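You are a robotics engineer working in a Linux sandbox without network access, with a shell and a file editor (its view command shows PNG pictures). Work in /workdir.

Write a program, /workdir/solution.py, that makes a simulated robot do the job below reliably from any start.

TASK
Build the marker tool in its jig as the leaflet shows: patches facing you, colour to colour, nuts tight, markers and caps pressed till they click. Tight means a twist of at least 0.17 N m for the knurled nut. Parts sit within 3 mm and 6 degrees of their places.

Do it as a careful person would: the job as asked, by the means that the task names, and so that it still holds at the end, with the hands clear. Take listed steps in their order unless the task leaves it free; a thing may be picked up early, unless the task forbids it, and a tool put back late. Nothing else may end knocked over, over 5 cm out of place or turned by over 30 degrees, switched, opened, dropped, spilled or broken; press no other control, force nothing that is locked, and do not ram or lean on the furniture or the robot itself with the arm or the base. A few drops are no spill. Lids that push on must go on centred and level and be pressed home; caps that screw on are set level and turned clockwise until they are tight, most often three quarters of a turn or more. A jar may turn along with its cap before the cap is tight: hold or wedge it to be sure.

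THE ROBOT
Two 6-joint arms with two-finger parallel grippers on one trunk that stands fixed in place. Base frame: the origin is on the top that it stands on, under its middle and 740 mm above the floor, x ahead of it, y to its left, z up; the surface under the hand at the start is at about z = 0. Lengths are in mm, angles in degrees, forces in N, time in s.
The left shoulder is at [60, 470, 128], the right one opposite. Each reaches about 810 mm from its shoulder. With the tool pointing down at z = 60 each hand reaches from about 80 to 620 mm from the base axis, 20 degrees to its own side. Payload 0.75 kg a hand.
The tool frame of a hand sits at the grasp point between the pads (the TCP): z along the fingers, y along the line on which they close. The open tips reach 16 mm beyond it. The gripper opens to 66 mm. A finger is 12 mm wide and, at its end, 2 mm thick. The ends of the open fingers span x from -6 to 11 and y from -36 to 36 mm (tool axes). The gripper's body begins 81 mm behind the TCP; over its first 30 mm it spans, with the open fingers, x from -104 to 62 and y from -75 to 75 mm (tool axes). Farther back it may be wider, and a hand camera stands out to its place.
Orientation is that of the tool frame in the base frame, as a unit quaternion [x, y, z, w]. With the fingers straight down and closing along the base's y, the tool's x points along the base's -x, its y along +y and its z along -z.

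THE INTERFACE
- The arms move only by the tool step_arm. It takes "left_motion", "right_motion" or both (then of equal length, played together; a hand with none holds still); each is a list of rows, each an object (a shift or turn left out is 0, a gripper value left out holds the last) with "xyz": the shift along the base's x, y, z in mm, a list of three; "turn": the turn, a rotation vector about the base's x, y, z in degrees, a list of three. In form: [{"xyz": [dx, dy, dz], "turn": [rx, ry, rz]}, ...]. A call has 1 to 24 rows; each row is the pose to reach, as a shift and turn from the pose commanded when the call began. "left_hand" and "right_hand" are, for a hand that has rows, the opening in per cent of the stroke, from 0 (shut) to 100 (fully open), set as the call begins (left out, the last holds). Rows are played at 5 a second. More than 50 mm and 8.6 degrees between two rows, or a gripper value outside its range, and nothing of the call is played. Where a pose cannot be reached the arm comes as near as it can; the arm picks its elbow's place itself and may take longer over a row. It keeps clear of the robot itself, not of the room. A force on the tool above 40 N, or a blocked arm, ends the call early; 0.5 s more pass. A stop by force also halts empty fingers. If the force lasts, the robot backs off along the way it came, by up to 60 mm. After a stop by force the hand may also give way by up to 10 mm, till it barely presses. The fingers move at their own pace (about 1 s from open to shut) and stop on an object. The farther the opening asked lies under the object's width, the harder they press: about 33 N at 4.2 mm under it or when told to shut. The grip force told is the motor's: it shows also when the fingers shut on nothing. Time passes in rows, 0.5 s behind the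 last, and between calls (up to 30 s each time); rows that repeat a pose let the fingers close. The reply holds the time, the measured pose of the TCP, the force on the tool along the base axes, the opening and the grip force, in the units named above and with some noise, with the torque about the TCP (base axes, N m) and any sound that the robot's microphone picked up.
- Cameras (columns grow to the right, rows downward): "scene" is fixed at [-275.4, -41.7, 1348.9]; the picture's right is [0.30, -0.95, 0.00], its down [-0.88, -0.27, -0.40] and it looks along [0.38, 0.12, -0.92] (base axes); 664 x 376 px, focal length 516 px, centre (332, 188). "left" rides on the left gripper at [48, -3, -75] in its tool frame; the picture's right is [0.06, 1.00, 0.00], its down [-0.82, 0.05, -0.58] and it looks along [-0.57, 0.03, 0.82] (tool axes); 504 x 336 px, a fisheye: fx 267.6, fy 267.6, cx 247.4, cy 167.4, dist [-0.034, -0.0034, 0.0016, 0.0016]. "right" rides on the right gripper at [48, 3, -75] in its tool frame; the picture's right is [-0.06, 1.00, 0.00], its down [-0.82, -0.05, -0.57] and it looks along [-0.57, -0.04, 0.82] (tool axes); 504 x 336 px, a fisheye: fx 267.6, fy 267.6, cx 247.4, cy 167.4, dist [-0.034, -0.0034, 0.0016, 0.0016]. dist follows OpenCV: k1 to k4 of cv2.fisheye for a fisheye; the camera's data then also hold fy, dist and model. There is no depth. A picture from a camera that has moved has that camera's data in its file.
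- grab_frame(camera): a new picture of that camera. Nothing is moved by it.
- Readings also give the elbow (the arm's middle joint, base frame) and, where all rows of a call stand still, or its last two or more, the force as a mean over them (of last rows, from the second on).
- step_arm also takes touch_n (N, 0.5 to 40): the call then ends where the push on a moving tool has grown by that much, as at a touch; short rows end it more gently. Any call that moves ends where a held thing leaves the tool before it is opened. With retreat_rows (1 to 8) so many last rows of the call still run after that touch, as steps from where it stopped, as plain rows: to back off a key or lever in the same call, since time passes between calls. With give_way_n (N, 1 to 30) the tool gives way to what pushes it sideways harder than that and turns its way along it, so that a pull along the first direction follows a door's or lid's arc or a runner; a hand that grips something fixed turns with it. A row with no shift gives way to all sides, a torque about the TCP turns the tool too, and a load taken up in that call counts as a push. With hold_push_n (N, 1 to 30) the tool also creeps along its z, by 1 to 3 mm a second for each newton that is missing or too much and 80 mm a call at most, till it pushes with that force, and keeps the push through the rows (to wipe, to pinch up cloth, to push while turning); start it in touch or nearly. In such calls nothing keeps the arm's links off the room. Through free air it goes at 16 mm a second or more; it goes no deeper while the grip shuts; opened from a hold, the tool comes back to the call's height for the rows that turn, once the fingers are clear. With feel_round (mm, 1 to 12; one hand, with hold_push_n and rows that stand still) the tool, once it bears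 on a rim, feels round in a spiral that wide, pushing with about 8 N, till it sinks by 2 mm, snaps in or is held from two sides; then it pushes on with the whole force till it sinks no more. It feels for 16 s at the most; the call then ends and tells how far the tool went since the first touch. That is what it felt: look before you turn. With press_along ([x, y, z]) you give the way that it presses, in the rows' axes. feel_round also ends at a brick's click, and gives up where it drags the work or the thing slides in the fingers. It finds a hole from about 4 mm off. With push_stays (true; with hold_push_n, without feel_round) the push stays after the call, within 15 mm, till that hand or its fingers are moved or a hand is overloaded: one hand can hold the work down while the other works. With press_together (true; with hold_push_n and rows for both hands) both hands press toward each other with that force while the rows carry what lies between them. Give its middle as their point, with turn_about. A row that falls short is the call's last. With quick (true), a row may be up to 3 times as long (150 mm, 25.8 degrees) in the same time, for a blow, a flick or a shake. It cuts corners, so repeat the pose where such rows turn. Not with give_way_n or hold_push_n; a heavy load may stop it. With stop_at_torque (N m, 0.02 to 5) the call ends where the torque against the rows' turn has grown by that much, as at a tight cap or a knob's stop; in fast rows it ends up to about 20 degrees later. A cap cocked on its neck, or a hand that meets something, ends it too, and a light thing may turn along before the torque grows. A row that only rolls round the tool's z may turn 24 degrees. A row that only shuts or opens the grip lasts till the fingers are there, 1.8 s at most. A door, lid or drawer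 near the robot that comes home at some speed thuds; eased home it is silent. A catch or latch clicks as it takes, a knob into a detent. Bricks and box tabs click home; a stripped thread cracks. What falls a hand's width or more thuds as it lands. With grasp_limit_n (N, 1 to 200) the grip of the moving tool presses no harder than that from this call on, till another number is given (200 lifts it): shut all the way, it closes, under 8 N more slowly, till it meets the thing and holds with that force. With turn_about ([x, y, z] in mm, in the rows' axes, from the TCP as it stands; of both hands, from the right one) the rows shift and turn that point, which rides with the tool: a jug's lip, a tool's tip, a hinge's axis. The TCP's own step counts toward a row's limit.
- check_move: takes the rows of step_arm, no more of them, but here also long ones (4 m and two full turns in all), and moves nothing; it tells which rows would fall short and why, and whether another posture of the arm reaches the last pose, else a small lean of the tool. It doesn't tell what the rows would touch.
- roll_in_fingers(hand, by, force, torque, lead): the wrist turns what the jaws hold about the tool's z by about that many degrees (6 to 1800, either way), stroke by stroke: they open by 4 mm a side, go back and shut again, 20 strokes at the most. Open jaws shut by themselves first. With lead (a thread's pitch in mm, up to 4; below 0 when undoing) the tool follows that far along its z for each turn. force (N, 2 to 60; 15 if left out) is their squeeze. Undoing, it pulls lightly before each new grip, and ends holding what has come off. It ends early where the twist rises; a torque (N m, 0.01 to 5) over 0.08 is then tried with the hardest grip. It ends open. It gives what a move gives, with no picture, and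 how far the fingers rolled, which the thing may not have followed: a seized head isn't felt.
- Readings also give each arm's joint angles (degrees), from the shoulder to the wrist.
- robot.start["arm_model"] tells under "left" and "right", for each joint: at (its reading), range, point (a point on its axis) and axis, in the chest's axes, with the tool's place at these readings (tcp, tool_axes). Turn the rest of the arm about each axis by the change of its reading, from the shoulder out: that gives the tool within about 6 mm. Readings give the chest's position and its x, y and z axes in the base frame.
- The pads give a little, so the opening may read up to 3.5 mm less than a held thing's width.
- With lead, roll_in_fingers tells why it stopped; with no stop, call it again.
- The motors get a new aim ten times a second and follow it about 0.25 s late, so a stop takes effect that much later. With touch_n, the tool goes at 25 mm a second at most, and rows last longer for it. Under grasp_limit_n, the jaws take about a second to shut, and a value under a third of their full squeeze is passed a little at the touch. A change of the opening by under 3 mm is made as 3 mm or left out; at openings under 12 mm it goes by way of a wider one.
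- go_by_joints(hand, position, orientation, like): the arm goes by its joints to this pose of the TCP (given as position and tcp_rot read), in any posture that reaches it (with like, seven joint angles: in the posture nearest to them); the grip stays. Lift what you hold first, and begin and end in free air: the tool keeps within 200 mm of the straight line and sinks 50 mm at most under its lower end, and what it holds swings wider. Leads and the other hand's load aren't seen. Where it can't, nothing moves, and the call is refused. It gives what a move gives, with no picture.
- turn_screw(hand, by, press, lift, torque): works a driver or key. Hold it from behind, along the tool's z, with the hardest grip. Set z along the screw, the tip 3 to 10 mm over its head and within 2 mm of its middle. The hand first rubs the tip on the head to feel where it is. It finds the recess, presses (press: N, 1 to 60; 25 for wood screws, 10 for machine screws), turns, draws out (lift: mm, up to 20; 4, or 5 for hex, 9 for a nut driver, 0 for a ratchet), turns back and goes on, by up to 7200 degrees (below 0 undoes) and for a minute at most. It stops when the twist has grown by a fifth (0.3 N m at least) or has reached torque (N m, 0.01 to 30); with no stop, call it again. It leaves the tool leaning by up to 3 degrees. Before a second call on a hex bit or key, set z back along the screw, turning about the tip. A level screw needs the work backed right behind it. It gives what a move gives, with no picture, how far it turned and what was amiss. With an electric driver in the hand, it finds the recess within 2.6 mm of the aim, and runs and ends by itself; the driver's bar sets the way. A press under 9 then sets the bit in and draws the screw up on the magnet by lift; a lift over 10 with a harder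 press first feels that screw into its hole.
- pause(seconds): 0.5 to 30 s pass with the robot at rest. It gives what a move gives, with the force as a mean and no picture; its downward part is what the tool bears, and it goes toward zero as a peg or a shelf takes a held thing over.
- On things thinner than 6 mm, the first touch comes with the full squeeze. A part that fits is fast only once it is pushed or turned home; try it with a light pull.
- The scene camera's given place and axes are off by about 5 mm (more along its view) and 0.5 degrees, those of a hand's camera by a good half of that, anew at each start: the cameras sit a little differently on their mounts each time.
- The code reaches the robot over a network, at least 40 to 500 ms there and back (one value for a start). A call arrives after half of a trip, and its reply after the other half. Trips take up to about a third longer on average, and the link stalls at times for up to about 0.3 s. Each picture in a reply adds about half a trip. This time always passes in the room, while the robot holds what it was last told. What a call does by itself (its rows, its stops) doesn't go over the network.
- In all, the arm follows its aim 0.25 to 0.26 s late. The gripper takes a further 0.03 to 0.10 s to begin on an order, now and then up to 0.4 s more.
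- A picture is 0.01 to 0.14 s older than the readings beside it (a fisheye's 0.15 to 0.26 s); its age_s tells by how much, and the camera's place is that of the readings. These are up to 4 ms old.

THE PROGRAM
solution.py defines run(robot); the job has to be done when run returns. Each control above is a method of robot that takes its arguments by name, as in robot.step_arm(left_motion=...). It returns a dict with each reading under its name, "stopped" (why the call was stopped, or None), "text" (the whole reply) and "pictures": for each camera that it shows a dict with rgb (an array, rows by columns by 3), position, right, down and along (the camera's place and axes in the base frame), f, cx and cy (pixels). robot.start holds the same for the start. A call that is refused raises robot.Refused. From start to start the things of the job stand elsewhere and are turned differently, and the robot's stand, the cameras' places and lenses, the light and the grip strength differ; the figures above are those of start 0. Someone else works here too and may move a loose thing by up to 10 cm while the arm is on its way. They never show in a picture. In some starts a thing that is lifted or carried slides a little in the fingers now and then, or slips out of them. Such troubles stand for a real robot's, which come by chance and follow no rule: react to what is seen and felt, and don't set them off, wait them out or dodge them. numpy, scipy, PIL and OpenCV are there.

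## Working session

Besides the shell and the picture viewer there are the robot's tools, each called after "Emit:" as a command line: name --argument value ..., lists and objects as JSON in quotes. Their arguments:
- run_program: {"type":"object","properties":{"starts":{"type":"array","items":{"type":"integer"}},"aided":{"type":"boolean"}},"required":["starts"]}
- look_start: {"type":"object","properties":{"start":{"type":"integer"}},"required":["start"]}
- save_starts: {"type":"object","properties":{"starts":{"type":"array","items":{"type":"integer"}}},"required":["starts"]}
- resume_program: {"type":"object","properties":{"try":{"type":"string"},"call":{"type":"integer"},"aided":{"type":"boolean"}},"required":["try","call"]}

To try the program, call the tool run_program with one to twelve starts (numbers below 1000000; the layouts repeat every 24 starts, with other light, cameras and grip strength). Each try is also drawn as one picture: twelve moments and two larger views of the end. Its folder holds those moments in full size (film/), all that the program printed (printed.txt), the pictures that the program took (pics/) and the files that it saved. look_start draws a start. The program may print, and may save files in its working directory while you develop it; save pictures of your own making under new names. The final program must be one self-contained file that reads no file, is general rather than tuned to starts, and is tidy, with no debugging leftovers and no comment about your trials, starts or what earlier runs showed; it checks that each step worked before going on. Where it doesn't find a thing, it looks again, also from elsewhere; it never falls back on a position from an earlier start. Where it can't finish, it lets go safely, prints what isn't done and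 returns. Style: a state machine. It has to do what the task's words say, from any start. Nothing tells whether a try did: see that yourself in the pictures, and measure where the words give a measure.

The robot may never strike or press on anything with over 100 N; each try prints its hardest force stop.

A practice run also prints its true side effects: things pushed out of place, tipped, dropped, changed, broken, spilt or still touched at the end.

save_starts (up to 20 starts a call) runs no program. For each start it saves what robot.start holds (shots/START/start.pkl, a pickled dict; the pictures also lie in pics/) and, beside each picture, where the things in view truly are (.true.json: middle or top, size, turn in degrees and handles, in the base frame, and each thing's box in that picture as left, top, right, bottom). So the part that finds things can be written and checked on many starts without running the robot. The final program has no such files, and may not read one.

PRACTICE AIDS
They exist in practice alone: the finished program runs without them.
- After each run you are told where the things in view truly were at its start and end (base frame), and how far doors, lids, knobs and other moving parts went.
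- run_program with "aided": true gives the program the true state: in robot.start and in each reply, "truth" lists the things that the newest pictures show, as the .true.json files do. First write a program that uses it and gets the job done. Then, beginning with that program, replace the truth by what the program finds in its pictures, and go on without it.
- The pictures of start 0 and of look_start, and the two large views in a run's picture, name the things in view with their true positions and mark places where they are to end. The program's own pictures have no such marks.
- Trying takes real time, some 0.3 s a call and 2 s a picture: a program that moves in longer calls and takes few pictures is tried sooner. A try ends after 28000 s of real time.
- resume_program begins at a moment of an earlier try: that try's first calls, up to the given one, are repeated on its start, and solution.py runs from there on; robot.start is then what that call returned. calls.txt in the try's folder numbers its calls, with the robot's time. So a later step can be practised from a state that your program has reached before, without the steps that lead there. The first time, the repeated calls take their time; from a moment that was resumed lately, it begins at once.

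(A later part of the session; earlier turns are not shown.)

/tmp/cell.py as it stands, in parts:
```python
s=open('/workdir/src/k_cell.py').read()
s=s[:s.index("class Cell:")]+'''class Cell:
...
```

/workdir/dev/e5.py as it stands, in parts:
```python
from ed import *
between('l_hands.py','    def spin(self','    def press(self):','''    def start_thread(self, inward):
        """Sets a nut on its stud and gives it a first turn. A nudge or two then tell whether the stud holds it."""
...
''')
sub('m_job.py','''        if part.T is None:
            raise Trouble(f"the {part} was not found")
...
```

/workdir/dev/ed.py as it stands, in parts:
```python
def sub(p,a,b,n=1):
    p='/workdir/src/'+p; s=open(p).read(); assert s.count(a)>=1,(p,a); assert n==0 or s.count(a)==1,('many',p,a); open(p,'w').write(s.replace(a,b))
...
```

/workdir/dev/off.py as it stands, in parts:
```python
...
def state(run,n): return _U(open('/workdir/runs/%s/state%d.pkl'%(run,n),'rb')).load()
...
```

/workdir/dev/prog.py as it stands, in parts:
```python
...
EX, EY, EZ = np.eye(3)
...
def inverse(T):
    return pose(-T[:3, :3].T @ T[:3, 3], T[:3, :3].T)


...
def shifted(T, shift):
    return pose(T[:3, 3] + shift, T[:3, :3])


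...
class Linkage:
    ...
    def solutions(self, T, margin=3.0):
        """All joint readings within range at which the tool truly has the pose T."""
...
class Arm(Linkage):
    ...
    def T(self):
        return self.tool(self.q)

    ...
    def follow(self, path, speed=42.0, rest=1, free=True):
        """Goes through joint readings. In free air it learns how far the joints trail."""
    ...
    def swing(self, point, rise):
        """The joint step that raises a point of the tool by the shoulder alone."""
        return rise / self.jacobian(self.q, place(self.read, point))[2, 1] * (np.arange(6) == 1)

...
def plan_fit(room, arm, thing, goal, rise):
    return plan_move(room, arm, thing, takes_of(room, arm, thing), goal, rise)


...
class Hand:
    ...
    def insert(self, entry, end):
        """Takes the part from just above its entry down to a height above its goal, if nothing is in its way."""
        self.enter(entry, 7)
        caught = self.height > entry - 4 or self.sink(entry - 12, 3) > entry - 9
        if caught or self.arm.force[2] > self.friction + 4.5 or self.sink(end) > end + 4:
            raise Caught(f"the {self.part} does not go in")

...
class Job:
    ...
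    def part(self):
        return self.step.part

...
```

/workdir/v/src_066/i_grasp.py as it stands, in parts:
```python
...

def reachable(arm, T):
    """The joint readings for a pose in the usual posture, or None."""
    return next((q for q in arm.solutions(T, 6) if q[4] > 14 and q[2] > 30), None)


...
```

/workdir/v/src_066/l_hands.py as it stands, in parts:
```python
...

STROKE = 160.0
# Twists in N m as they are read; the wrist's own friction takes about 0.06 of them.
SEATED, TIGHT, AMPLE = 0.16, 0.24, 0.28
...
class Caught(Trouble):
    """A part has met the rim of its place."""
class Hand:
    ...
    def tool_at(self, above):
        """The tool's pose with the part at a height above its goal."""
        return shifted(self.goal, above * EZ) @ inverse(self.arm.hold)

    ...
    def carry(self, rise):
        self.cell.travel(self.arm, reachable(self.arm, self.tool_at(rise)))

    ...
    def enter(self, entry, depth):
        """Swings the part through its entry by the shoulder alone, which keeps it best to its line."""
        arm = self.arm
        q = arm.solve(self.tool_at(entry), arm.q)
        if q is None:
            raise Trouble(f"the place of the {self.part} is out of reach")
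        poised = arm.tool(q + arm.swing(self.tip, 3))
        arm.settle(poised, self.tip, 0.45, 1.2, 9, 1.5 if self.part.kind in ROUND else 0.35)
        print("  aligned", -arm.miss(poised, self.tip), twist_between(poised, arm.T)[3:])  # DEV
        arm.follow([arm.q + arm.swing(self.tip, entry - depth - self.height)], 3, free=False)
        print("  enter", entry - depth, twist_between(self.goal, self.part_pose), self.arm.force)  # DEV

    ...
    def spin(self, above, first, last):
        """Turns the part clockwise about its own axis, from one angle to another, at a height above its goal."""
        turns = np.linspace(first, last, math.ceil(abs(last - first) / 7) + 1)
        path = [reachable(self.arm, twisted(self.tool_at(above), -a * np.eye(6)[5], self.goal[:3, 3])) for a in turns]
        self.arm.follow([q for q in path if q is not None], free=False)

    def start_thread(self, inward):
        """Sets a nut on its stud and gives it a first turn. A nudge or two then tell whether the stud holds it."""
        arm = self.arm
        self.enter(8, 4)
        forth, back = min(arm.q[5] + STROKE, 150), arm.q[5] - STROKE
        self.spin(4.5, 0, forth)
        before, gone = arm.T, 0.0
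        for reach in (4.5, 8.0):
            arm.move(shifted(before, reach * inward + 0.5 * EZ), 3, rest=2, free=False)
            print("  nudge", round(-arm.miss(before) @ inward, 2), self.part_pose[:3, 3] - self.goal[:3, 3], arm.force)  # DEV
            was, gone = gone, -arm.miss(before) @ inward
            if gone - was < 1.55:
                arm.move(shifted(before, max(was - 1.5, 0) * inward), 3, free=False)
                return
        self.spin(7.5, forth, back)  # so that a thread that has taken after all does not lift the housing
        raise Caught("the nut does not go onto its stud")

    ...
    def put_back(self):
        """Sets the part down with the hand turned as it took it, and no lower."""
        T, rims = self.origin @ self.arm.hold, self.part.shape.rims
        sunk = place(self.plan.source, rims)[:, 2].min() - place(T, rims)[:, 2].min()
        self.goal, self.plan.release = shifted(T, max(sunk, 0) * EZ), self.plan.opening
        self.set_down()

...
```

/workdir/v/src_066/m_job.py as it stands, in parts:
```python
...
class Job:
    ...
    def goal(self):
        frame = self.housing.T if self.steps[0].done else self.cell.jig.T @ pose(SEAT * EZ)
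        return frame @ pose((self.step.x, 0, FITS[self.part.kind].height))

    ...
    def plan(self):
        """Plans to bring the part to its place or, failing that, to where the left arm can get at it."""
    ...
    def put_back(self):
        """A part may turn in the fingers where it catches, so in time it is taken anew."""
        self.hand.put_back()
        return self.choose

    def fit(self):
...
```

```bash
cd /workdir && cat dev/off.py dev/final.py dev/build.py dev/x12.py; cat src/g_room.py src/f_parts.py
```

```text
import sys,pickle,glob,time,types
import numpy as np
np.set_printoptions(suppress=True,precision=2,linewidth=170)
SRC=''.join(open(f).read() for f in sorted(glob.glob('/workdir/src/*.py')))
import os; open('/workdir/dev/prog.%d'%os.getpid(),'w').write(SRC); os.replace('/workdir/dev/prog.%d'%os.getpid(),'/workdir/dev/prog.py'); sys.path.insert(0,'/workdir/dev'); sys.dont_write_bytecode=True
import prog; from prog import *
def load(name):
    D=pickle.load(open(f'/workdir/runs/{name}/log.pkl','rb'))
    cell=types.SimpleNamespace(robot=types.SimpleNamespace(start=D['start']))
    arms=[Arm(cell,h) for h in('left','right')]; views=[]
    for n,(c,k,r) in enumerate(D['log']):
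        if 'left_position' in r:
            for a in arms: a.take(r)
        if c=='grab_frame' and k['camera']!='scene':
            v=View(arms[k['camera']=='right'],r['pictures'][k['camera']]); v.call=n+1; v.truth=r.get('truth'); views.append(v)
    return arms,views,D
def sheet(ims,cols,f='/workdir/v/a.png'):
    w=max(i.shape[1] for i in ims);h=max(i.shape[0] for i in ims); M=np.zeros((h*((len(ims)+cols-1)//cols),w*cols,3),np.uint8)
    for k,i in enumerate(ims): M[(k//cols)*h:(k//cols)*h+i.shape[0],(k%cols)*w:(k%cols)*w+i.shape[1]]=i if i.ndim==3 else i[...,None]
    cv2.imwrite(f,M[...,::-1])
def ortho(views,o,ex,ey,w,h,s=5,mincos=0.5,grid=10,gain=1.6):
    o,ex,ey=map(lambda a:np.array(a,float),(o,ex,ey)); n=np.cross(ex,ey)
    u,v=np.meshgrid((np.arange(int(w*s))+.5)/s-w/2,h/2-(np.arange(int(h*s))+.5)/s); P=o+u[...,None]*ex+v[...,None]*ey
    L=[sample(V.rgb,V.project(P),cv2.INTER_CUBIC) for V in views if unit(V.eye-o)@n>mincos]
    A=(255*np.clip(np.median(L,0)*gain/255,0,1)**0.75).astype(np.uint8)
    for x in np.arange(-(w//2//grid)*grid,w/2,grid):
        for y in np.arange(-(h//2//grid)*grid,h/2,grid): cv2.circle(A,(int((x+w/2)*s),int((h/2-y)*s)),1+int(x==0 and y==0),(255,255,0) if x and y else (255,0,0),-1)
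    return A
def load19():
    arms,views,D=load('009_start19'); fixes,Ts=pickle.load(open('/workdir/dev/c19.pkl','rb'))
    for a,f in zip(arms,fixes): a.fix[:]=f
    for v in views: v.locate()
    for v,T in zip(views,Ts): v.set_pose(T)
    return arms,views,D
def crop(v,p,r=45,s=4,gain=1.7):
    u=v.project(p) if len(p)==3 else np.array(p); M=np.array([[-s,0,(r+u[0])*s],[0,-s,(r+u[1])*s]])
    A=cv2.warpAffine(v.rgb,M,(2*r*s,2*r*s),flags=cv2.INTER_CUBIC)
    return (255*np.clip(A*gain/255,0,1)**0.75).astype(np.uint8),M
import os
def cal(name,n=None):
    arms,views,D=load(name); f=f'/workdir/runs/{name}/cal.pkl'; views=views[:n]
    if not os.path.exists(f):
        use=[a for a in arms if any(v.arm is a for v in views)]
        pts=calibrate(use,views); pickle.dump(([a.fix for a in arms],[v.T for v in views],pts),open(f,'wb'))
    fixes,Ts,pts=pickle.load(open(f,'rb'))
    for a,x in zip(arms,fixes): a.fix[:]=x
    for v,T in zip(views,Ts): v.locate(); v.set_pose(T)
    return arms,views,pts
RUNS=['010_start%d'%s for s in(29,32,41,47,33,36)]
def big(r): return [Thing(k,SHAPES[k],T) for k,T in pickle.load(open(f'/workdir/runs/{r}/big.pkl','rb'))]
def to_mine(r):
    from truth import truth
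    TR=truth(int(r.split('start')[1])); B={t.kind:t for t in big(r)}
    a=np.array([[t for t in TR if t['name'].endswith(n)][0]['centre'][:2] for n in('housing','plate','orange marker')]); b=np.array([B[k].T[:2,3] for k in('housing','plate','marker rack')])
    A,Bc=a-a.mean(0),b-b.mean(0); th=np.arctan2((A[:,0]*Bc[:,1]-A[:,1]*Bc[:,0]).sum(),(A*Bc).sum()); R=about(2,np.degrees(th))
    T=pose(np.r_[b.mean(0),0]-R@np.r_[a.mean(0),0],R)
    for t in TR: t['p']=place(T,t['centre'])
    return TR
import pickle as _pk
class _U(_pk.Unpickler):
    def persistent_load(s,k):
        return None if k=='robot' else {} if k=='cache' else SHAPES[k[6:]] if k.startswith('shape:') else getattr(prog,k[6:])
def state(run,n): return _U(open('/workdir/runs/%s/state%d.pkl'%(run,n),'rb')).load()
def log(run): return pickle.load(open(f'/workdir/runs/{run}/log.pkl','rb'))
def trace(run,a=0,b=None,side='left'):
    D=log(run); L=Linkage(side); k0=side=='right'; G=D['log']
    for i,(n,k,r) in list(enumerate(G))[a:b]:
        if side+'_position' not in r or n=='grab_frame': print(D['first']+i+1,n); continue
        T=pose(r[side+'_position'],Rotation.from_quat(r[side+'_tcp_rot']).as_matrix()); q=L.refine(np.delete(np.array(r[side+'_joint angles'],float),2),T)
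        aim=G[min(i+1,len(G)-1)][2]['_arms'][k0]['aim_q']; L.fix=r['_arms'][k0]['fix']
        print(D['first']+i+1,n[:4],len(k.get(side+'_motion',[])),L.tool(q)[:3,3],'d',twist_between(T,L.nominal(aim)).round(1),'dq',aim-q,'F',np.array(r.get(side+'_mean force',r[side+'_force'])),r[side+'_width'],r['stopped'] or '')
def pics(run,calls=None):
    D=log(run); return [list(r['pictures'].values())[0]['rgb'] for i,(n,k,r) in enumerate(D['log']) if n=='grab_frame' and (calls is None or D['first']+i+1 in calls)]
def bright(i,g=1.7): return (255*np.clip(i*g/255,0,1)**0.75).astype(np.uint8)
def plot(curves,w=420,h=320,title=''):
    A=np.full((h,w,3),255,np.uint8); al=np.vstack([np.c_[x,y] for x,y in curves]); lo,hi=al.min(0),al.max(0); hi=np.maximum(hi,lo+1e-6)
    f=lambda p:np.c_[20+(p[:,0]-lo[0])/(hi[0]-lo[0])*(w-40),h-20-(p[:,1]-lo[1])/(hi[1]-lo[1])*(h-50)].astype(np.int32)
    for k,(x,y) in enumerate(curves):
        P=f(np.c_[x,y]); col=[(200,0,0),(0,130,0),(0,0,220),(200,120,0),(150,0,150),(0,150,150)][k%6]; cv2.polylines(A,[P],False,col,1,cv2.LINE_AA)
        for p in P: cv2.circle(A,tuple(map(int,p)),2,col,-1)
    cv2.putText(A,'%s x %.2f..%.2f y %.2f..%.2f'%(title,lo[0],hi[0],lo[1],hi[1]),(5,15),0,0.45,(0,0,0),1,cv2.LINE_AA); return A
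def views_of(run,c):
    """views of a run's pictures, by call number, with the calibration of cell c"""
    D=log(run); out={}
    for i,(n,k,r) in enumerate(D['log']):
        if 'left_position' in r:
            for a in c.arms: a.take(r)
        if n=='grab_frame': out[D['first']+i+1]=View(c.arms[k['camera']=='right'],r['pictures'][k['camera']])
    return out
def drawn(v,th,r=45,s=4,gain=1.7,T=None):
    T=th.T if T is None else T; A,M=crop(v,place(T,th.shape.middle),r,s,gain)
    for u in edge_samples(v,th.shape,T,spacing=2.5)[1]: cv2.circle(A,tuple(int(x) for x in M@np.r_[u,1]),1,(255,0,0),-1)
    return A
import glob,re
src=''.join(open(f).read() for f in sorted(glob.glob('/workdir/src/*.py')))
out=''.join(l for l in src.splitlines(True) if not l.rstrip().endswith('# DEV'))
open('/workdir/solution.py','w').write(out); compile(out,'s','exec'); print(len(out.splitlines()),'lines')
import sys,glob
src=''.join(open(f).read() for f in sorted(glob.glob('/workdir/src/*.py')))
extra=''.join(open('/workdir/dev/'+f).read() for f in sys.argv[1:])
open('/workdir/solution.py','w').write(src+'\n'+extra+open('/workdir/dev/harness.py').read())
compile(open('/workdir/solution.py').read(),'s','exec')
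_LIMIT=3300
def _STOP(job,where=None): return False
def run(robot):
    job=Job(robot); robot.cell=job.cell; job.run()


# ------------------------------------------------------------- keeping clear

FINGER_STATIONS = np.array([16, 10, 4, -3, -11, -20, -30, -42, -55, -72])
STRAYS = 43.0
FOOT_ZONE, POLE_ZONE = turned_shape((0, 86, 115)), turned_shape((0, 46, 53), (46, 900, 35))


def body_balls(arm, q, width):
    """Balls (x, y, z, radius) that cover an arm with its hand. The fingers are points and come first."""
    T, points, axes = arm.chain(q + arm.fix[:6])
    fingers = finger_points(width, FINGER_STATIONS).reshape(-1, 3)
    hand = np.vstack([np.c_[fingers, np.zeros(len(fingers))], HAND_BALLS])
    hand[:, :3] = place(T, hand[:, :3])
    shoulder, elbow, wrist = points[1:4]
    corner = shoulder + turn(-axes[1] * 11.31) @ (elbow - shoulder) * 0.98
    links = [(*(elbow + t * (wrist - elbow)), 36) for t in np.linspace(0.1, 0.9, 6)]
    links += [(*(p + side * 33 * axes[1]), 24) for p in (corner, elbow) for side in (-1, 1)]
    return np.vstack([hand, links]) + np.r_[arm.fix[12:], 0]


def guard_gap(arm, q, width):
    """How far the hand is from the zones round its arm's foot and the pole, which the robot guards by its readings."""
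    gap, at = math.inf, arm.nominal(q)[:3, 3]
    for zone, middle, size in ((FOOT_ZONE, arm.shoulder * (1, 1, 0), 300), (POLE_ZONE, np.zeros(3), 230)):
        if norm((at - middle)[:2]) < size:
            balls = body_balls(arm, q - arm.fix[:6], width)
            gap = min(gap, (zone.distance(balls[:, :3] - arm.fix[12:] - middle) - balls[:, 3]).min())
    return gap


def fixed_things():
    """The robot's pole and the arms' feet."""
    foot = turned_shape((0, 22, 112), (22, 150, 66))
    return [Thing("pole", turned_shape((0, 44, 52), (44, 900, 39)), pose()),
            Thing("foot", foot, pose((60, 470, 0))), Thing("foot", foot, pose((60, -470, 0)))]


class Room:
    """What the hands have to keep clear of."""

    def __init__(self):
        self.things = fixed_things()
        self.wall = 595.0
        self.cramped = False  # whether grasps may be planned without a margin
        self.shunned = []  # poses of the tool at which taking a part has failed

    def standing(self, *skip):
        return [t for t in self.things if t.T is not None and t not in skip]

    def gaps(self, balls, skip=()):
        """Each ball's distance from the nearest thing, up to 40 mm."""
        centres, radii = balls[:, :3], balls[:, 3]
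        gaps = np.minimum(self.wall - centres[:, 1] - radii, 40.0)
        things = self.standing(*skip)
        middles, sizes = np.array([t.middle for t in things]), np.array([t.shape.radius for t in things])
        near = np.linalg.norm(centres - middles[:, None], axis=2) < sizes[:, None] + radii + 40
        for thing, which in zip(things, near):
            if which.any():
                gaps[which] = np.minimum(gaps[which], thing.distance(centres[which]) - radii[which])
        return gaps

    def margins(self, arm, q, width):
        """How far an arm and its load are from all things, from the guarded zones, and from the layer where strays may be."""
        balls = body_balls(arm, q, width)
        if arm.load is not None:
            hull = place(arm.tool(q) @ arm.hold, arm.load.shape.hull)
            balls = np.vstack([balls, np.c_[hull, np.zeros(len(hull))]])
        strays = max([STRAYS] + [t.shape.rims[:, 2].max() + 13 for t in self.things if t.T is None])
        return np.array([self.gaps(balls, [arm.load]).min(), guard_gap(arm, q, width), (balls[:, 2] - balls[:, 3]).min() - strays])

    def clearance(self, arm, q, width):
        return self.margins(arm, q, width).min()

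    def leg_is_free(self, arm, a, b, width, needs):
        """Whether the joints can go straight from a to b. needs gives the margins wanted at a point."""
        ends = arm.tool(a)[:3, 3], arm.tool(b)[:3, 3]
        count = math.ceil(max(norm(ends[0] - ends[1]) / 18, np.abs(b - a).max() / 5, 1))
        for i in sorted(range(1, count + 1), key=lambda i: -(i & -i)):
            q = a + (b - a) * i / count
            if np.any(self.margins(arm, q, width) < needs(q)):
                return False
        return True

    def way(self, arm, goal, width, thorough=True):
        """Joint readings that lead to the goal through free air, or None."""
        ends = [(arm.tool(q)[:3, 3], self.margins(arm, q, width)) for q in (arm.q, goal)]
        for most, growth in ((18.0, 0.12), (9.0, 0.04))[:1 + thorough]:
            def needs(q):
                at = arm.tool(q)[:3, 3]
                return np.minimum(most, np.min([room - 2 + growth * norm(at - end) for end, room in ends], axis=0))

            def free(a, b):
                key = a.tobytes() + b.tobytes()
                if key not in known:
                    known[key] = self.leg_is_free(arm, a, b, width, needs)
                return known[key]

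            known = {}
            way = plain_way(arm, goal, free)
            if way is not None:
                return way
        return grown_way(arm.q, goal, free) if thorough else None


def detours(arm, q):
    """Joint readings above and beside q."""
    T = arm.tool(q)
    out = unit((T[:3, 3] - arm.shoulder) * (1, 1, 0))
    steps = ((50, 0), (110, 0), (60, 60), (60, -60), (170, 0), (130, 110), (130, -110), (0, 90))
    found = [arm.solve(shifted(T, up * EZ + away * out), q) for up, away in steps]
    return [new for new in found if new is not None] + [q - (0, lift, 0, 0, 0, 0) for lift in (8, 16) if q[1] > 0]


def plain_way(arm, goal, free):
    """The shortest of the ways over a few likely points whose legs are all free."""
    start = arm.q
    if free(start, goal):
        return [goal]
    firsts = [q for q in detours(arm, start) if free(start, q)]
    lasts = [q for q in detours(arm, goal) if free(q, goal)]
    high = [np.r_[max(q[0], 20), -5, 85, 0, 90, q[5]] for q in (start, goal, (start + goal) / 2)]
    ways = [[q] for q in firsts + lasts + detours(arm, (start + goal) / 2) + high] + [[a, b] for a in firsts for b in lasts]
    ways += [[a, m, b] for a in firsts[:2] for m in high for b in lasts[:2]]
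    length = lambda way: np.abs(np.diff([start, *way, goal], axis=0)[:, :5]).sum() + 15 * len(way)
    for way in sorted(ways, key=length):
        if all(free(a, b) for a, b in zip([start] + way, way + [goal])):
            return way + [goal]
    return None


def grown_way(start, goal, free):
    """A way found by growing random trees from both ends till they can be joined, or None."""
    random, trees = np.random.default_rng(0), ([[start]], [[goal]])
    low = np.maximum(np.minimum(start, goal) - (30, 40, 40, 30, 30, 30), JOINT_RANGE[:, 0] + 5)
    high = np.minimum(np.maximum(start, goal) + (30, 10, 25, 30, 30, 30), JOINT_RANGE[:, 1] - 5)
    nearest = lambda tree, q: min(tree, key=lambda branch: norm(branch[-1] - q))
    for n in range(500):
        aim = random.uniform(low, high)
        branch = nearest(trees[n % 2], aim)
        new = branch[-1] + unit(aim - branch[-1]) * random.uniform(4, 25)
        if new[4] > 12 and free(branch[-1], new):
            trees[n % 2].append(branch + [new])
            other = nearest(trees[1 - n % 2], new)
            if free(new, other[-1]):
                way = (branch + [new] + other[::-1])[::1 - 2 * (n % 2)]
                short = [0]
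                while short[-1] < len(way) - 1:
                    at = short[-1]
                    short.append(next((k for k in range(len(way) - 1, at + 1, -1) if free(way[at], way[k])), at + 1))
                return [way[k] for k in short[1:]]
    return None


# --------------------------------------------------------------------- parts

COLOURS = ("orange", "purple", "teal")
ROUND = ("spring", "plunger", "nut", "marker", "cap")
BORES, STUDS = (-30.0, 0.0, 30.0), (-66.0, 66.0)
HOUSING_TOP, PLATE_TOP, SEAT = 80.0, 90.0, 10.0


def jig_solids():
    boxes = [(-109.5, 109.5, -44, 44, 0, 10)]
    for side in (-1, 1):
        span = lambda a, b: sorted((side * a, side * b))
        boxes += [(*span(56, 85), -23.8, 23.8, 10, 74.7), (*span(78.3, 85), -23.8, 23.8, 74.7, 84.5),
                  (*span(56, 78.3), -23.8, -17.4, 74.7, 84.5), (*span(56, 78.3), 17.4, 23.8, 74.7, 84.5)]
    return boxes, [], [ring(10, 4.7, x, y) for x in (-98, 98) for y in (-33, 33)]


def housing_solids(z):
    return ([(-78, 78, -17, 17, z + 64.7, z + 80), (-46.5, 46.5, -17, 17, z + 8.3, z + 64.7)],
            [(0, 0, z, z + 3, 30)] + [(x, 0, z + 80, z + 98, 2.3) for x in STUDS],
            [mark + z * np.eye(6)[2] for x in BORES for mark in (ring(80, 11.25, x), patch(x))])


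def spring_wire():
    turns = np.linspace(0, 7.5, 240)
    z = np.interp(turns, (0, 0.9, 6.6, 7.5), (0.7, 1.9, 28.1, 29.3))
    return np.c_[9.5 * np.cos(2 * np.pi * turns), 9.5 * np.sin(2 * np.pi * turns), z]


def patch(x):
    return outline(*[(x + dx, -17, z) for dx, z in ((-11.4, 51.3), (11.4, 51.3), (11.4, 75.7), (-11.4, 75.7))])


SHAPES = {
    "jig": Shape(*jig_solids()),
    "loaded jig": Shape(*(a + b for a, b in zip(jig_solids(), housing_solids(SEAT)))),
    "marker rack": Shape([(-85, 85, -85, 25, 0, 8.5), (-75, 75, -16, 16, 8.5, 40.5)],
                         [(x, -62, 8.5, 23.5, 4.9) for x in (-52, 0, 52)]),
    "plate rack": Shape([(-90, 90, -90.5, 28.6, 0, 8), (-49, -42, -23, 23, 8, 16), (42, 49, -23, 23, 8, 16)],
                        [(x, -62.6, 8, 20.3, 6.4) for x in (-55, 0, 55)]),
    "housing": Shape(*housing_solids(0)),
    "plate": Shape([(-78, 78, -17, 17, 0, 10)], (),
                   [ring(10, 10.2, x) for x in BORES] + [ring(10, 3.5, x) for x in STUDS]),
    "spring": turned_shape((0, 30, 10.2), clear=True),
    "plunger": turned_shape((2, 34.5, 10.95), (34.5, 50, 9), marks=[ring(50, 6.1)]),
    "nut": turned_shape((5.8, 14.05, 11.8), (14.05, 16, 11), (0, 5.8, 7), smooth=True, marks=[
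        ring(*circle) for circle in ((0, 3.15), (0, 7), (5.8, 11.8), (14.05, 11.8), (16, 11), (16, 3.15))]),
    "marker": turned_shape((0, 20, 5), (20, 82.3, 5.7), (82.3, 84.6, 6.85), (84.6, 100, 5.2), (100, 105.6, 4.6),
                           (105.6, 114.7, 3), (114.7, 119, 1.7), (119, 122, 1.1), smooth=True, marks=[
        ring(*circle) for circle in ((0, 5), (84.6, 6.85), (84.6, 5.2), (105.6, 4.3), (114.7, 1.8))]),
    "cap": turned_shape((0, 47, 7.4), (47, 49.1, 6.6), marks=[ring(0, 7.35), ring(0, 5.9), ring(49.1, 6.6)], smooth=True),
}
```

```bash
cd /workdir && cat dev/ed.py; grep -nE "^\[|^trouble|^nut|^the |^not" runs/066_start243/printed.txt | sed -n 1,200p | tail -42; cat dev/harness.py
```

```text
def sub(p,a,b,n=1):
    p='/workdir/src/'+p; s=open(p).read(); assert s.count(a)>=1,(p,a); assert n==0 or s.count(a)==1,('many',p,a); open(p,'w').write(s.replace(a,b))
def between(p,a,b,new):
    p='/workdir/src/'+p; s=open(p).read(); i=s.index(a); j=s.index(b,i+1) if b else len(s); open(p,'w').write(s[:i]+new+s[j:])
3:[]
4:[45 t=75] housing
13:[72 t=163] orange cap
33:[100 t=212] housing
35:trouble: the spring is not where it was thought to be
36:[104 t=222] spring
38:[112 t=236] spring
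58:[146 t=292] spring
78:[187 t=367] spring
98:[221 t=427] spring
118:[243 t=465] teal plunger
138:[265 t=507] purple plunger
158:[287 t=546] orange plunger
182:[311 t=586] plate
183:nut left  cost 4.1 lean 0 43.2 43.2
225:[406 t=767] nut
226:nut left  cost 7.7 lean 0 43.2 43.2
243:trouble: the nut does not go onto its stud
256:trouble: the nut does not go onto its stud
269:trouble: the nut does not go onto its stud
282:trouble: the nut does not go onto its stud
283:trouble: the left arm has no free way
284:trouble: the left arm has no free way
285:trouble: the left arm has no free way
286:trouble: the left arm has no free way
287:trouble: the left arm has no free way
288:trouble: the left arm has no free way
289:trouble: the left arm has no free way
290:trouble: the left arm has no free way
291:trouble: the left arm has no free way
292:trouble: the left arm has no free way
293:trouble: the left arm has no free way
294:trouble: the left arm has no free way
295:not done: nut, teal marker, purple marker, orange marker, teal cap, purple cap, orange cap


# ---- development harness
import pickle as _pk, time as _tm, threading as _th, os as _os, sys as _sys, faulthandler as _fh, traceback as _tb, io as _io
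np.set_printoptions(suppress=True,precision=2,linewidth=170)
class _Rec:
    def __init__(s,robot):
        s._r=robot; s.start=robot.start; s.Refused=robot.Refused; s.log=[]; s.truth=robot.start.get('truth'); s.first=0; s.cell=None; s.time=0
    def __getattr__(s,name):
        if name.startswith('_'): raise AttributeError(name)
        def f(**k):
            r=getattr(s._r,name)(**k); s.truth=r.get('truth',s.truth); s.time=r.get('time_s',s.time); d=dict(r)
            if s.cell is not None: d['_arms']=[dict(aim_q=a.aim_q.copy(),fix=a.fix.copy(),hold=a.hold,load=str(a.load)) for a in s.cell.arms]
            s.log.append((name,k,d)); return r
        return f
    def save(s):
        _pk.dump(dict(start=s.start,log=s.log,first=s.first),open('log.pkl','wb'))
class _P(_pk.Pickler):
    def persistent_id(s,o):
        if isinstance(o,_Rec): return 'robot'
        if isinstance(o,Shape):
            for k,v in SHAPES.items():
                if v is o: return 'shape:'+k
        if isinstance(o,dict) and any(isinstance(k,tuple) or k in('open','chroma') for k in o) and all(isinstance(v,(np.ndarray,tuple)) for v in o.values()): return 'cache'
        if isinstance(o,type) and o.__module__==Thing.__module__: return 'class:'+o.__name__
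class _U(_pk.Unpickler):
    def persistent_load(s,k):
        return s.robot if k=='robot' else {} if k=='cache' else SHAPES[k[6:]] if k.startswith('shape:') else globals()[k[6:]]
def _keep(R,obj,note=''):
    n=R.first+len(R.log); _P(open('state%d.pkl'%n,'wb')).dump(obj); print('[%d t=%.0f] %s'%(n,R.time,note))
def _restore(R,run,n):
    u=_U(open('/workdir/runs/%s/state%d.pkl'%(run,n),'rb')); u.robot=R; R.first=n; o=u.load()
    c=o[0] if isinstance(o,tuple) else getattr(o,'cell',o); R.cell=c
    for a in c.arms:
        a.astray=bool(np.any(a.astray)); was=a.read[:3,3]; a.take(R.start)
        if norm(was-a.read[:3,3])>3: print('REPLAY DIVERGED',a.side,was,a.read[:3,3]); a.forget_aim()
    return o
_run0=run
def run(robot):
    R=_Rec(robot); t0=_tm.time()
    def dog():
        _tm.sleep(_LIMIT); print('WATCHDOG'); _sys.stdout.flush(); _fh.dump_traceback(); R.save(); _os._exit(3)
    _th.Thread(target=dog,daemon=True).start()
    try: _run0(R)
    except Exception: print(_tb.format_exc()[-1500:])
    finally:
        R.save(); print('real %.0f s cpu %.0f s'%(_tm.time()-t0,_tm.process_time()))
```

```bash
cd /workdir && cat src/a_core.py | sed -n 1,216p
```

```text
import collections
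import copy
import itertools
import math

import cv2
import numpy as np
from scipy.optimize import minimize
from scipy.spatial.transform import Rotation

cv2.setNumThreads(1)

# ------------------------------------------------------------------ geometry
# Lengths are in mm and angles in degrees; a pose is a 4 x 4 matrix.

EX, EY, EZ = np.eye(3)


class Trouble(Exception):
    """A step did not work out and may be tried again."""


def unit(v):
    v = np.asarray(v, float)
    return v / (np.linalg.norm(v, axis=-1, keepdims=True) + 1e-12)


def norm(v):
    return float(np.linalg.norm(v))


def wrap(angle, period=360.0):
    return (angle + period / 2) % period - period / 2


def heading(angle):
    return np.array([math.cos(math.radians(angle)), math.sin(math.radians(angle)), 0.0])


def azimuth(v):
    return math.degrees(math.atan2(v[1], v[0]))


def angle_between(a, b):
    return math.degrees(math.atan2(norm(np.cross(a, b)), float(np.dot(a, b))))


def turn(vector):
    """Rotation matrix of a rotation vector."""
    return cv2.Rodrigues(np.radians(np.asarray(vector, float)))[0]


def turn_of(R):
    """Rotation vector of a rotation matrix."""
    return Rotation.from_matrix(R).as_rotvec(degrees=True)


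def turn_onto(a, b):
    """The least rotation that takes direction a to direction b."""
    axis = np.cross(a, b)
    if norm(axis) < 1e-9:
        axis = np.cross(a, EX if abs(a[0]) < 0.9 else EY)
    return turn(unit(axis) * angle_between(a, b))


def pose(p=(0, 0, 0), R=None):
    T = np.eye(4)
    T[:3, 3] = p
    if R is not None:
        T[:3, :3] = R
    return T


def flat_pose(x, y, z=0.0, yaw=0.0):
    return pose((x, y, z), turn(EZ * yaw))


def inverse(T):
    return pose(-T[:3, :3].T @ T[:3, 3], T[:3, :3].T)


def place(T, points):
    return np.asarray(points, float) @ T[:3, :3].T + T[:3, 3]


def shifted(T, shift):
    return pose(T[:3, 3] + shift, T[:3, :3])


def twisted(T, twist, about=None):
    """T shifted by twist[:3] and turned by twist[3:] about a point."""
    about = T[:3, 3] if about is None else about
    R = turn(twist[3:])
    return pose(about + R @ (T[:3, 3] - about) + twist[:3], R @ T[:3, :3])


def twist_between(A, B):
    return np.r_[B[:3, 3] - A[:3, 3], turn_of(B[:3, :3] @ A[:3, :3].T)]


def yaw_of(T):
    return azimuth(T[:3, 0])


def tool_turn(look, lean=0.0, toward=None):
    """Fingers down with the camera looking along a heading, then leant toward a heading."""
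    toward = look if toward is None else toward
    down = np.c_[-heading(look), heading(look + 90), -EZ]
    return turn(-lean * heading(toward + 90)) @ down


# ---------------------------------------------------------------- kinematics

UPPER_ARM = np.array([60.0, 0.0, 300.0])
FOREARM, HAND = 300.0, 200.0
TOOL_AXES = np.array([[0, 0, 1.0], [0, 1, 0], [-1, 0, 0]])
JOINT_RANGE = np.array([[-175, 175], [-104, 70], [18, 178], [-175, 175], [-105, 126], [-175, 175.0]])


def about(axis, angle):
    c, s = math.cos(math.radians(angle)), math.sin(math.radians(angle))
    if axis == 0:
        return np.array([[1, 0, 0], [0, c, -s], [0, s, c]])
    if axis == 1:
        return np.array([[c, 0, s], [0, 1, 0], [-s, 0, c]])
    return np.array([[c, -s, 0], [s, c, 0], [0, 0, 1]])


class Linkage:
    """An arm's nominal kinematics, and the corrections that make them true.

    The corrections are six joint offsets, a shift and a turn of the camera on
    its mount (tool axes) and a shift of the arm's base.
    """

    def __init__(self, side):
        self.sign = -1.0 if side == "left" else 1.0
        self.shoulder = np.array([60.0, -470.0 * self.sign, 127.8])
        along = np.array([0, 0, 1.0]) @ about(1, 35.0)
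        self.mount = pose((48.0, 3.0 * self.sign, -75.0),
                          about(2, 3.5 * self.sign) @ np.c_[EY, np.cross(along, EY), along])
        self.fix = np.zeros(15)

    def chain(self, q):
        """The tool's pose, and a point on each joint's axis with its direction."""
        g = self.sign
        R1 = about(2, g * q[0])
        R2 = R1 @ about(1, q[1])
        R3 = R2 @ about(1, q[2] - 90)
        R4 = R3 @ about(0, g * q[3])
        R5 = R4 @ about(1, q[4])
        R6 = R5 @ about(0, g * q[5])
        elbow = self.shoulder + R2 @ UPPER_ARM
        wrist = elbow + R3[:, 0] * FOREARM
        points = np.array([self.shoulder, self.shoulder, elbow, wrist, wrist, wrist])
        axes = np.array([g * EZ, R1[:, 1], R1[:, 1], g * R3[:, 0], R4[:, 1], g * R5[:, 0]])
        return pose(wrist + R6[:, 0] * HAND, R6 @ TOOL_AXES), points, axes

    def nominal(self, q):
        return self.chain(q)[0]

    def jacobian(self, q, point):
        """Shift of a point and turn of the tool for a degree of each joint."""
        _, points, axes = self.chain(q)
        return np.vstack([np.radians(np.cross(axes, point - points)).T, axes.T])

    def refine(self, q, T):
        """The joint angles next to q that give the nominal pose T."""
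        for _ in range(2):
            now = self.nominal(q)
            J = self.jacobian(q, now[:3, 3])
            q = q + np.linalg.solve(J.T @ J + 1e-3 * np.eye(6), J.T @ twist_between(now, T))
        return q

    def tool(self, q):
        return shifted(self.nominal(q + self.fix[:6]), self.fix[12:])

    def true_mount(self):
        return twisted(self.mount, self.fix[6:12])

    def camera(self, q):
        return self.tool(q) @ self.true_mount()

    def camera_jacobian(self, q):
        """Twist of the camera about its own place for each correction."""
        tool = self.tool(q)
        J = np.zeros((6, 15))
        J[:, :6] = self.jacobian(q + self.fix[:6], (tool @ self.true_mount())[:3, 3] - self.fix[12:])
        J[:3, 6:9] = J[3:, 9:12] = tool[:3, :3]
        J[:3, 12:] = np.eye(3)
        return J

    def solutions(self, T, margin=3.0):
        """All joint readings within range at which the tool truly has the pose T."""
        g, upper = self.sign, norm(UPPER_ARM)
        w = T[:3, 3] - self.fix[12:] - T[:3, 2] * HAND - self.shoulder
        d, flat = norm(w), math.hypot(w[0], w[1])
        if not 40 < d < upper + FOREARM - 0.5:
            return []
        crook = math.degrees(math.atan2(UPPER_ARM[0], UPPER_ARM[2]))
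        rise = math.atan2(w[2], flat) + math.acos((upper ** 2 + d * d - FOREARM ** 2) / (2 * upper * d))
        q2 = 90 - math.degrees(rise) - crook
        q3 = 180 + crook - math.degrees(math.acos((upper ** 2 + FOREARM ** 2 - d * d) / (2 * upper * FOREARM)))
        M = (about(2, azimuth(w)) @ about(1, q2 + q3 - 90)).T @ T[:3, :3] @ TOOL_AXES.T
        q5 = math.degrees(math.acos(min(1.0, max(-1.0, M[0, 0]))))
        q4, q6 = azimuth((-M[2, 0], M[1, 0])), azimuth((M[0, 2], M[0, 1]))
        found = []
        for a, b, c in ((q4, q5, q6), (q4 + 180, -q5, q6 + 180)):
            q = np.array([g * azimuth(w), q2, q3, wrap(g * a), b, wrap(g * c)]) - self.fix[:6]
            if np.all(q > JOINT_RANGE[:, 0] + margin) and np.all(q < JOINT_RANGE[:, 1] - margin):
                found.append(q)
        return found

    def solve(self, T, near, margin=1.0):
        found = self.solutions(T, margin)
        return min(found, key=lambda q: norm(q - near)) if found else None
```

```bash
cd /workdir && sed -n 225,284p runs/066_start243/printed.txt; cat > /tmp/t1.py <<'E'
import sys; sys.path.insert(0,'/workdir/dev')
from off import *
J=state('066_start243',406); c=J.cell
pending=[s for s in J.steps if not s.done]; J.step=pending[0]; print(J.part,J.part.T[:3,3])
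p=plan_fit(c.room,c.left,J.part,J.goal,40)
tool=p.source@inverse(p.grasp.hold)
for z in (0,10,20,30,40,50,55): print(z,c.left.solutions(shifted(tool,z*EZ),6))
E
python3 /tmp/t1.py
```

```text
[406 t=767] nut
nut left  cost 7.7 lean 0 43.2 43.2
  pick nut [-0.36  0.35  0.42  0.23 -0.26  0.  ] 0.77
  pick nut [-0.29  0.12  0.64  0.02 -0.19 -0.02] 0.81
  grip 21.4 [-1.33  0.93  3.76 -0.28 -0.49 -0.17]
  hold [-0.8   0.43 -1.91  0.95 -0.76 -0.01] 0.54 21.1 1
  hold [-0.82  0.38 -2.09  1.12 -0.91 -0.02] 0.56 21.1 2
  drift [ 0.3  -0.27  3.4 ] 0.8
  anchor [-0.12 -0.09  0.28] 0.82
  anchor goal [-0.22 -0.38  3.69] 4.12
  hold [-0.84  0.35 -2.13  1.19 -0.95 -0.02] 0.56 21.1 3
  drift [ 0.34 -0.19  3.53] 0.84
  anchor [ 0.02 -0.01  0.16] 0.85
  anchor goal [-0.29 -0.19  3.68] 4.12
  aligned [-0.3  -0.16  0.24] [0.32 0.65 0.02]
  enter 4 [-0.29 -0.    3.62  0.92  1.06  0.06] [-1.9  4.4  0.9]
  nudge 3.74 [0.57 3.5  3.41] [ 5.02 -9.37  0.36]
  nudge 7.93 [1.01 7.7  3.52] [ 4.91 -9.69  0.31]
trouble: the nut does not go onto its stud
  hold [-0.83  0.32 -2.15  1.25 -0.93 -0.02] 0.55 21.1 3
  drift [0.46 0.08 3.33] 0.83
  anchor [ 0.03 -0.04  0.32] 0.85
  anchor goal [-0.19  0.11  3.65] 3.96
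  hold [-0.84  0.33 -2.18  1.22 -0.97 -0.02] 0.56 21.1 3
  drift [0.52 0.08 3.47] 0.85
  anchor [-0.01 -0.02  0.18] 0.86
  anchor goal [-0.13  0.05  3.65] 3.98
  aligned [-0.04  0.27  0.01] [ 0.32  0.18 -0.2 ]
  enter 4 [ 0.11  0.61  3.15  0.84  0.52 -0.23] [-3.3  5.7 -1.4]
  nudge 4.34 [0.06 4.03 4.12] [ 5.58 -9.89  0.59]
  nudge 8.3 [0.06 7.9  5.03] [ 5.28 -9.46  0.32]
trouble: the nut does not go onto its stud
  hold [-0.84  0.33 -2.18  1.22 -0.97 -0.02] 0.56 21.1 3
  drift [0.33 0.22 3.51] 0.83
  anchor [ 0.04 -0.    0.35] 0.84
  anchor goal [-0.06 -0.67  3.9 ] 3.86
  hold [-0.84  0.35 -2.18  1.19 -0.96 -0.02] 0.56 21.1 3
  drift [0.52 0.05 3.65] 0.84
  anchor [-0.05 -0.02  0.15] 0.85
  anchor goal [ 0.02 -0.92  3.85] 3.88
  aligned [-0.84  0.04 -0.09] [0.41 0.56 0.03]
  enter 4 [-0.49 -0.73  4.68  0.61  0.73  0.06] [-1.6  3.6  0.4]
  nudge 4.99 [0.16 4.98 4.28] [ 4.6  -9.97  0.29]
  nudge 7.87 [-0.89  7.83  4.83] [ 4.95 -9.25 -0.48]
trouble: the nut does not go onto its stud
  hold [-0.84  0.36 -2.2   1.17 -0.97 -0.02] 0.56 21.1 3
  drift [ 0.6  -0.03  3.94] 0.81
  anchor [-0.12 -0.01  0.36] 0.83
  anchor goal [-0.01  0.9   4.34] 2.6
  hold [-0.85  0.36 -2.2   1.13 -0.99 -0.02] 0.56 21.1 3
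  drift [ 0.55 -0.11  3.93] 0.84
  anchor [-0.11 -0.01  0.18] 0.85
  anchor goal [-0.05  0.82  4.14] 3.5
  aligned [-0.15  0.34 -0.44] [0.71 0.33 0.2 ]
  enter 4 [-0.32  0.24  4.44  1.07  0.5   0.23] [-3.3  3.6  1.7]
  nudge 4.87 [-1.05  3.81  6.72] [ 5.09 -9.42  0.35]
  nudge 8.33 [-1.86  7.3   6.49] [ 5.21 -9.35  0.58]
trouble: the nut does not go onto its stud
trouble: the left arm has no free way
trouble: the left arm has no free way
nut [412.95   8.67   1.16]
0 [array([54.76, 55.84, 39.05, -2.57, 81.61, 94.9 ])]
10 [array([54.76, 55.59, 37.61, -2.57, 83.29, 94.9 ])]
20 [array([54.76, 55.46, 35.94, -2.57, 85.08, 94.9 ])]
30 [array([54.76, 55.48, 34.  , -2.57, 87.01, 94.9 ])]
40 [array([54.76, 55.68, 31.7 , -2.57, 89.11, 94.9 ])]
50 [array([54.76, 56.13, 28.91, -2.57, 91.45, 94.9 ])]
55 [array([54.76, 56.49, 27.25, -2.57, 92.75, 94.9 ])]
```

```bash
cd /workdir && cat > /tmp/t2.py <<'E'
import re,glob,numpy as np
for f in sorted(glob.glob('runs/06[456]*/printed.txt')):
    L=open(f).read().splitlines(); kind=None
    for i,l in enumerate(L):
        m=re.match(r'^(?:\w+ )?(housing|spring|plunger|plate|nut|marker|cap) (left|right).*lean (\d+)',l)
        if m: kind=m.group(1),m.group(3)
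        if l.startswith('  aligned'):
            v=[float(x) for x in re.findall(r'-?\d+\.?\d*',l)]
            if abs(v[2])>2.2: print(f[5:17],kind,v[:3],'|',' '.join(x.strip()[:110] for x in L[i+1:i+3]))
E
python3 /tmp/t2.py | cut -c1-260
```

```text
064_start225 ('cap', '55') [0.32, -0.04, 13.09] | enter 13 [ 3.3  -3.39 19.09  0.86  4.2   0.76] [ 0.   0.6 22.2] trouble: the orange cap does not go in
066_start254 ('cap', '65') [0.26, 0.13, 14.36] | enter 13 [ 3.65 -8.03 36.74 -2.41  2.38  2.1 ] [-1.3  1.6  2.5] trouble: the orange cap does not go in
066_start254 ('cap', '65') [0.12, -0.1, 14.18] | enter 13 [ 1.   -7.38 37.44 -2.68  2.97  0.27] [-1.1  2.3  3.1] trouble: the orange cap does not go in
066_start254 ('cap', '65') [0.31, -0.02, 14.1] | enter 13 [ 1.46 -8.02 36.32 -2.17  2.95  0.78] [-9.3  3.2 38.4] trouble: the orange cap does not go in
066_start254 ('cap', '65') [0.71, -0.74, 14.1] | enter 13 [ 3.11 -8.61 37.4  -2.94  3.43  0.64] [-0.6  3.2  3.5] trouble: the orange cap does not go in
066_start261 ('plunger', '0') [-0.69, 0.96, 15.42] | enter 26.5 [ 0.07 -4.63 50.99 -0.75 -0.24 -0.12] [ 1.4 -3.4  5.4] trouble: the orange plunger does not go in
066_start261 ('plunger', '0') [-0.36, 0.86, 16.39] | enter 26.5 [ 1.31 -5.17 49.82 -0.09  0.54  1.  ] [-8.1  8.6 30.8] trouble: the orange plunger does not go in
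066_start261 ('plunger', '45') [-0.41, -0.05, 12.67] | enter 26.5 [-0.25  1.66 48.2   0.92 -0.71 -1.3 ] [-6.6  7.2 37.3] trouble: the orange plunger does not go in
066_start261 ('plunger', '45') [-0.21, -0.17, 10.3] | enter 26.5 [ 0.17  1.   41.19  1.83  0.23 -0.82] [-3.6  1.7 28.9] trouble: the orange plunger does not go in
066_start261 ('plunger', '45') [-0.1, -0.13, 5.54] | enter 26.5 [ 0.61  0.31 40.29  0.77 -1.02 -1.15] [-5.3  2.4 31.3] trouble: the orange plunger does not go in
066_start261 ('plunger', '45') [0.09, -0.36, 4.74] | enter 26.5 [ 0.72  0.67 40.52  0.75 -0.64 -0.5 ] [-4.5  3.9 26. ] trouble: the orange plunger does not go in
066_start261 ('plunger', '45') [0.27, -0.07, 14.12] | enter 26.5 [ 0.15  0.14 50.08  0.2  -0.6  -1.26] [ 1.9 -4.8  4. ] trouble: the orange plunger does not go in
066_start261 ('plunger', '45') [0.28, -0.22, 13.01] | enter 26.5 [ 0.41  0.88 48.71  1.28 -0.77 -1.06] [ 1.  -5.6  4.6] trouble: the orange plunger does not go in
066_start261 ('plunger', '45') [-0.04, -0.04, 12.44] | enter 26.5 [ 0.41  1.81 42.17  1.53 -1.16 -1.4 ] [-1.3 -2.9 30.4] trouble: the orange plunger does not go in
066_start261 ('plunger', '45') [0.18, -0.3, 5.44] | enter 26.5 [ 0.78 -0.24 40.54 -0.15 -1.01 -1.12] [-3.9  3.1 26.3] trouble: the orange plunger does not go in
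066_start261 ('plunger', '45') [-0.02, -0.28, 4.88] | enter 26.5 [ 0.21  0.11 40.77  0.22 -1.6  -0.34] [-4.3  3.4 26.8] trouble: the orange plunger does not go in
066_start261 ('plunger', '45') [-0.17, -0.08, 6.24] | enter 26.5 [ 0.08  1.01 41.28  0.17 -0.65 -0.34] [-4.6  5.4 26.8] trouble: the orange plunger does not go in
066_start261 ('plunger', '55') [-0.15, 1.53, 14.62] | enter 26.5 [-2.13 -8.71 48.2  -0.85  3.04  0.56] [-8.4 -1.6 37.5] trouble: the orange plunger does not go in
066_start261 ('plunger', '55') [-0.43, 0.12, 14.84] | enter 26.5 [ -2.9  -10.74  47.13  -1.47   2.78   1.24] [ 1.  -0.1  0.8] trouble: the orange plunger does not go in
```

```bash
cd /workdir && cat > /tmp/e1.py <<'E'
import sys; sys.path.insert(0,'/workdir/dev')
from ed import *
# A
sub('i_grasp.py','''def reachable(arm, T):
    """The joint readings for a pose in the usual posture, or None."""
    return next((q for q in arm.solutions(T, 6) if q[4] > 14 and q[2] > 30), None)''','''def reachable(arm, T, slack=0.0):
    """The joint readings for a pose in the usual posture, or None. Plans leave some degrees of slack for later."""
    return next((q for q in arm.solutions(T, 6 - slack / 2) if q[4] > 14 - slack and q[2] > 30 - slack), None)''')
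sub('l_hands.py','reachable(self.arm, self.tool_at(rise)))','reachable(self.arm, self.tool_at(rise), SLACK))')
sub('l_hands.py','self.goal[:3, 3])) for a in turns]','self.goal[:3, 3]), SLACK) for a in turns]')
sub('l_hands.py','STROKE = 160.0\n','STROKE, SLACK = 160.0, 8.0\n')
sub('l_hands.py','''        arm = self.arm
        self.enter(8, 4)
''','''        arm, deeper = self.arm, min(1.5 * self.setbacks, 3)
        self.enter(8, 4 + deeper)
''')
sub('l_hands.py','self.spin(4.5, 0, forth)','self.spin(4.5 - deeper, 0, forth)')
# D
sub('l_hands.py','''  # DEV
        arm.follow([arm.q + arm.swing(''','''  # DEV
        if self.height > entry + 7:  # far off its line, so soon it is tried from another side
            self.room.shunned.append(self.plan.target @ inverse(self.plan.grasp.hold))
            self.setbacks += 2
            raise Caught(f"the {self.part} is held up above its place")
        arm.follow([arm.q + arm.swing(''')
sub('g_room.py','poses of the tool at which taking a part has failed','poses of the tool at which work has failed')
sub('m_job.py','''        self.hand.put_back()
        return self.choose
''','''        self.hand.setbacks = -2  # should this fail, it is tried in its place again
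        self.hand.put_back()
        return self.choose
''')
E
python3 /tmp/e1.py; sed -n '/def recover/,/def give_up/p' src/m_job.py; for s in 261 ; do grep -nE "^\[|^spring" runs/066_start$s/printed.txt | head -14; done; grep -lE "^spring.*lean (4|5|6)" runs/06[3-6]*/printed.txt
```

```text
    def recover(self):
        """Gets the hand clear, and goes on from what it holds."""
        step, hand, caught = self.step, self.hand, isinstance(self.trouble, Caught)
        step.catches += caught
        step.troubles += not caught or step.catches > 1.5 * len(RETRIES)
        if step.troubles > MOST_TROUBLES:
            return {1: self.give_up, 2: self.give_up, 3: self.finish}.get(step.troubles - MOST_TROUBLES)
        if self.cell.jig is None:
            return self.survey
        taken = hand is not None and hand.taken is not None
        if hand is not None and not taken:
            self.room.shunned.append(hand.plan.source @ inverse(hand.plan.grasp.hold))
        if hand is not None and hand.withdraw(FITS[self.part.kind].rise):
            hand.setbacks += 1 if caught else 2
            if hand.setbacks >= FITS[self.part.kind].tries:
                return self.put_back
            return self.set_aside if self.aside else self.fit
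        if taken and self.is_at_goal(30, 90):
            return self.check
        step.lost = taken or isinstance(self.trouble, Lost)
        if step.lost and self.part.T is not None:
            self.part.T = shifted(self.part.T, (10 - place(self.part.T, self.part.shape.rims)[:, 2].min()) * EZ)
        return self.choose

    def give_up(self):
3:[]
4:[45 t=70] housing
24:[73 t=153] housing
26:spring left  cost 17.0 lean 55 40.4 40.4
44:[109 t=219] spring
46:spring left  cost 16.9 lean 55 40.4 40.4
64:[141 t=277] spring
66:spring left  cost 16.9 lean 55 40.4 40.4
84:[173 t=336] spring
86:spring left  cost 16.9 lean 55 40.4 40.4
104:[205 t=395] spring
106:spring left  cost 16.8 lean 55 40.4 40.4
124:[237 t=454] spring
126:spring left  cost 17.0 lean 55 40.4 40.4
runs/064_start225/printed.txt
runs/064_start237/printed.txt
runs/065_start233/printed.txt
runs/065_start234/printed.txt
runs/065_start235/printed.txt
runs/066_start249/printed.txt
runs/066_start256/printed.txt
runs/066_start260/printed.txt
runs/066_start261/printed.txt
```

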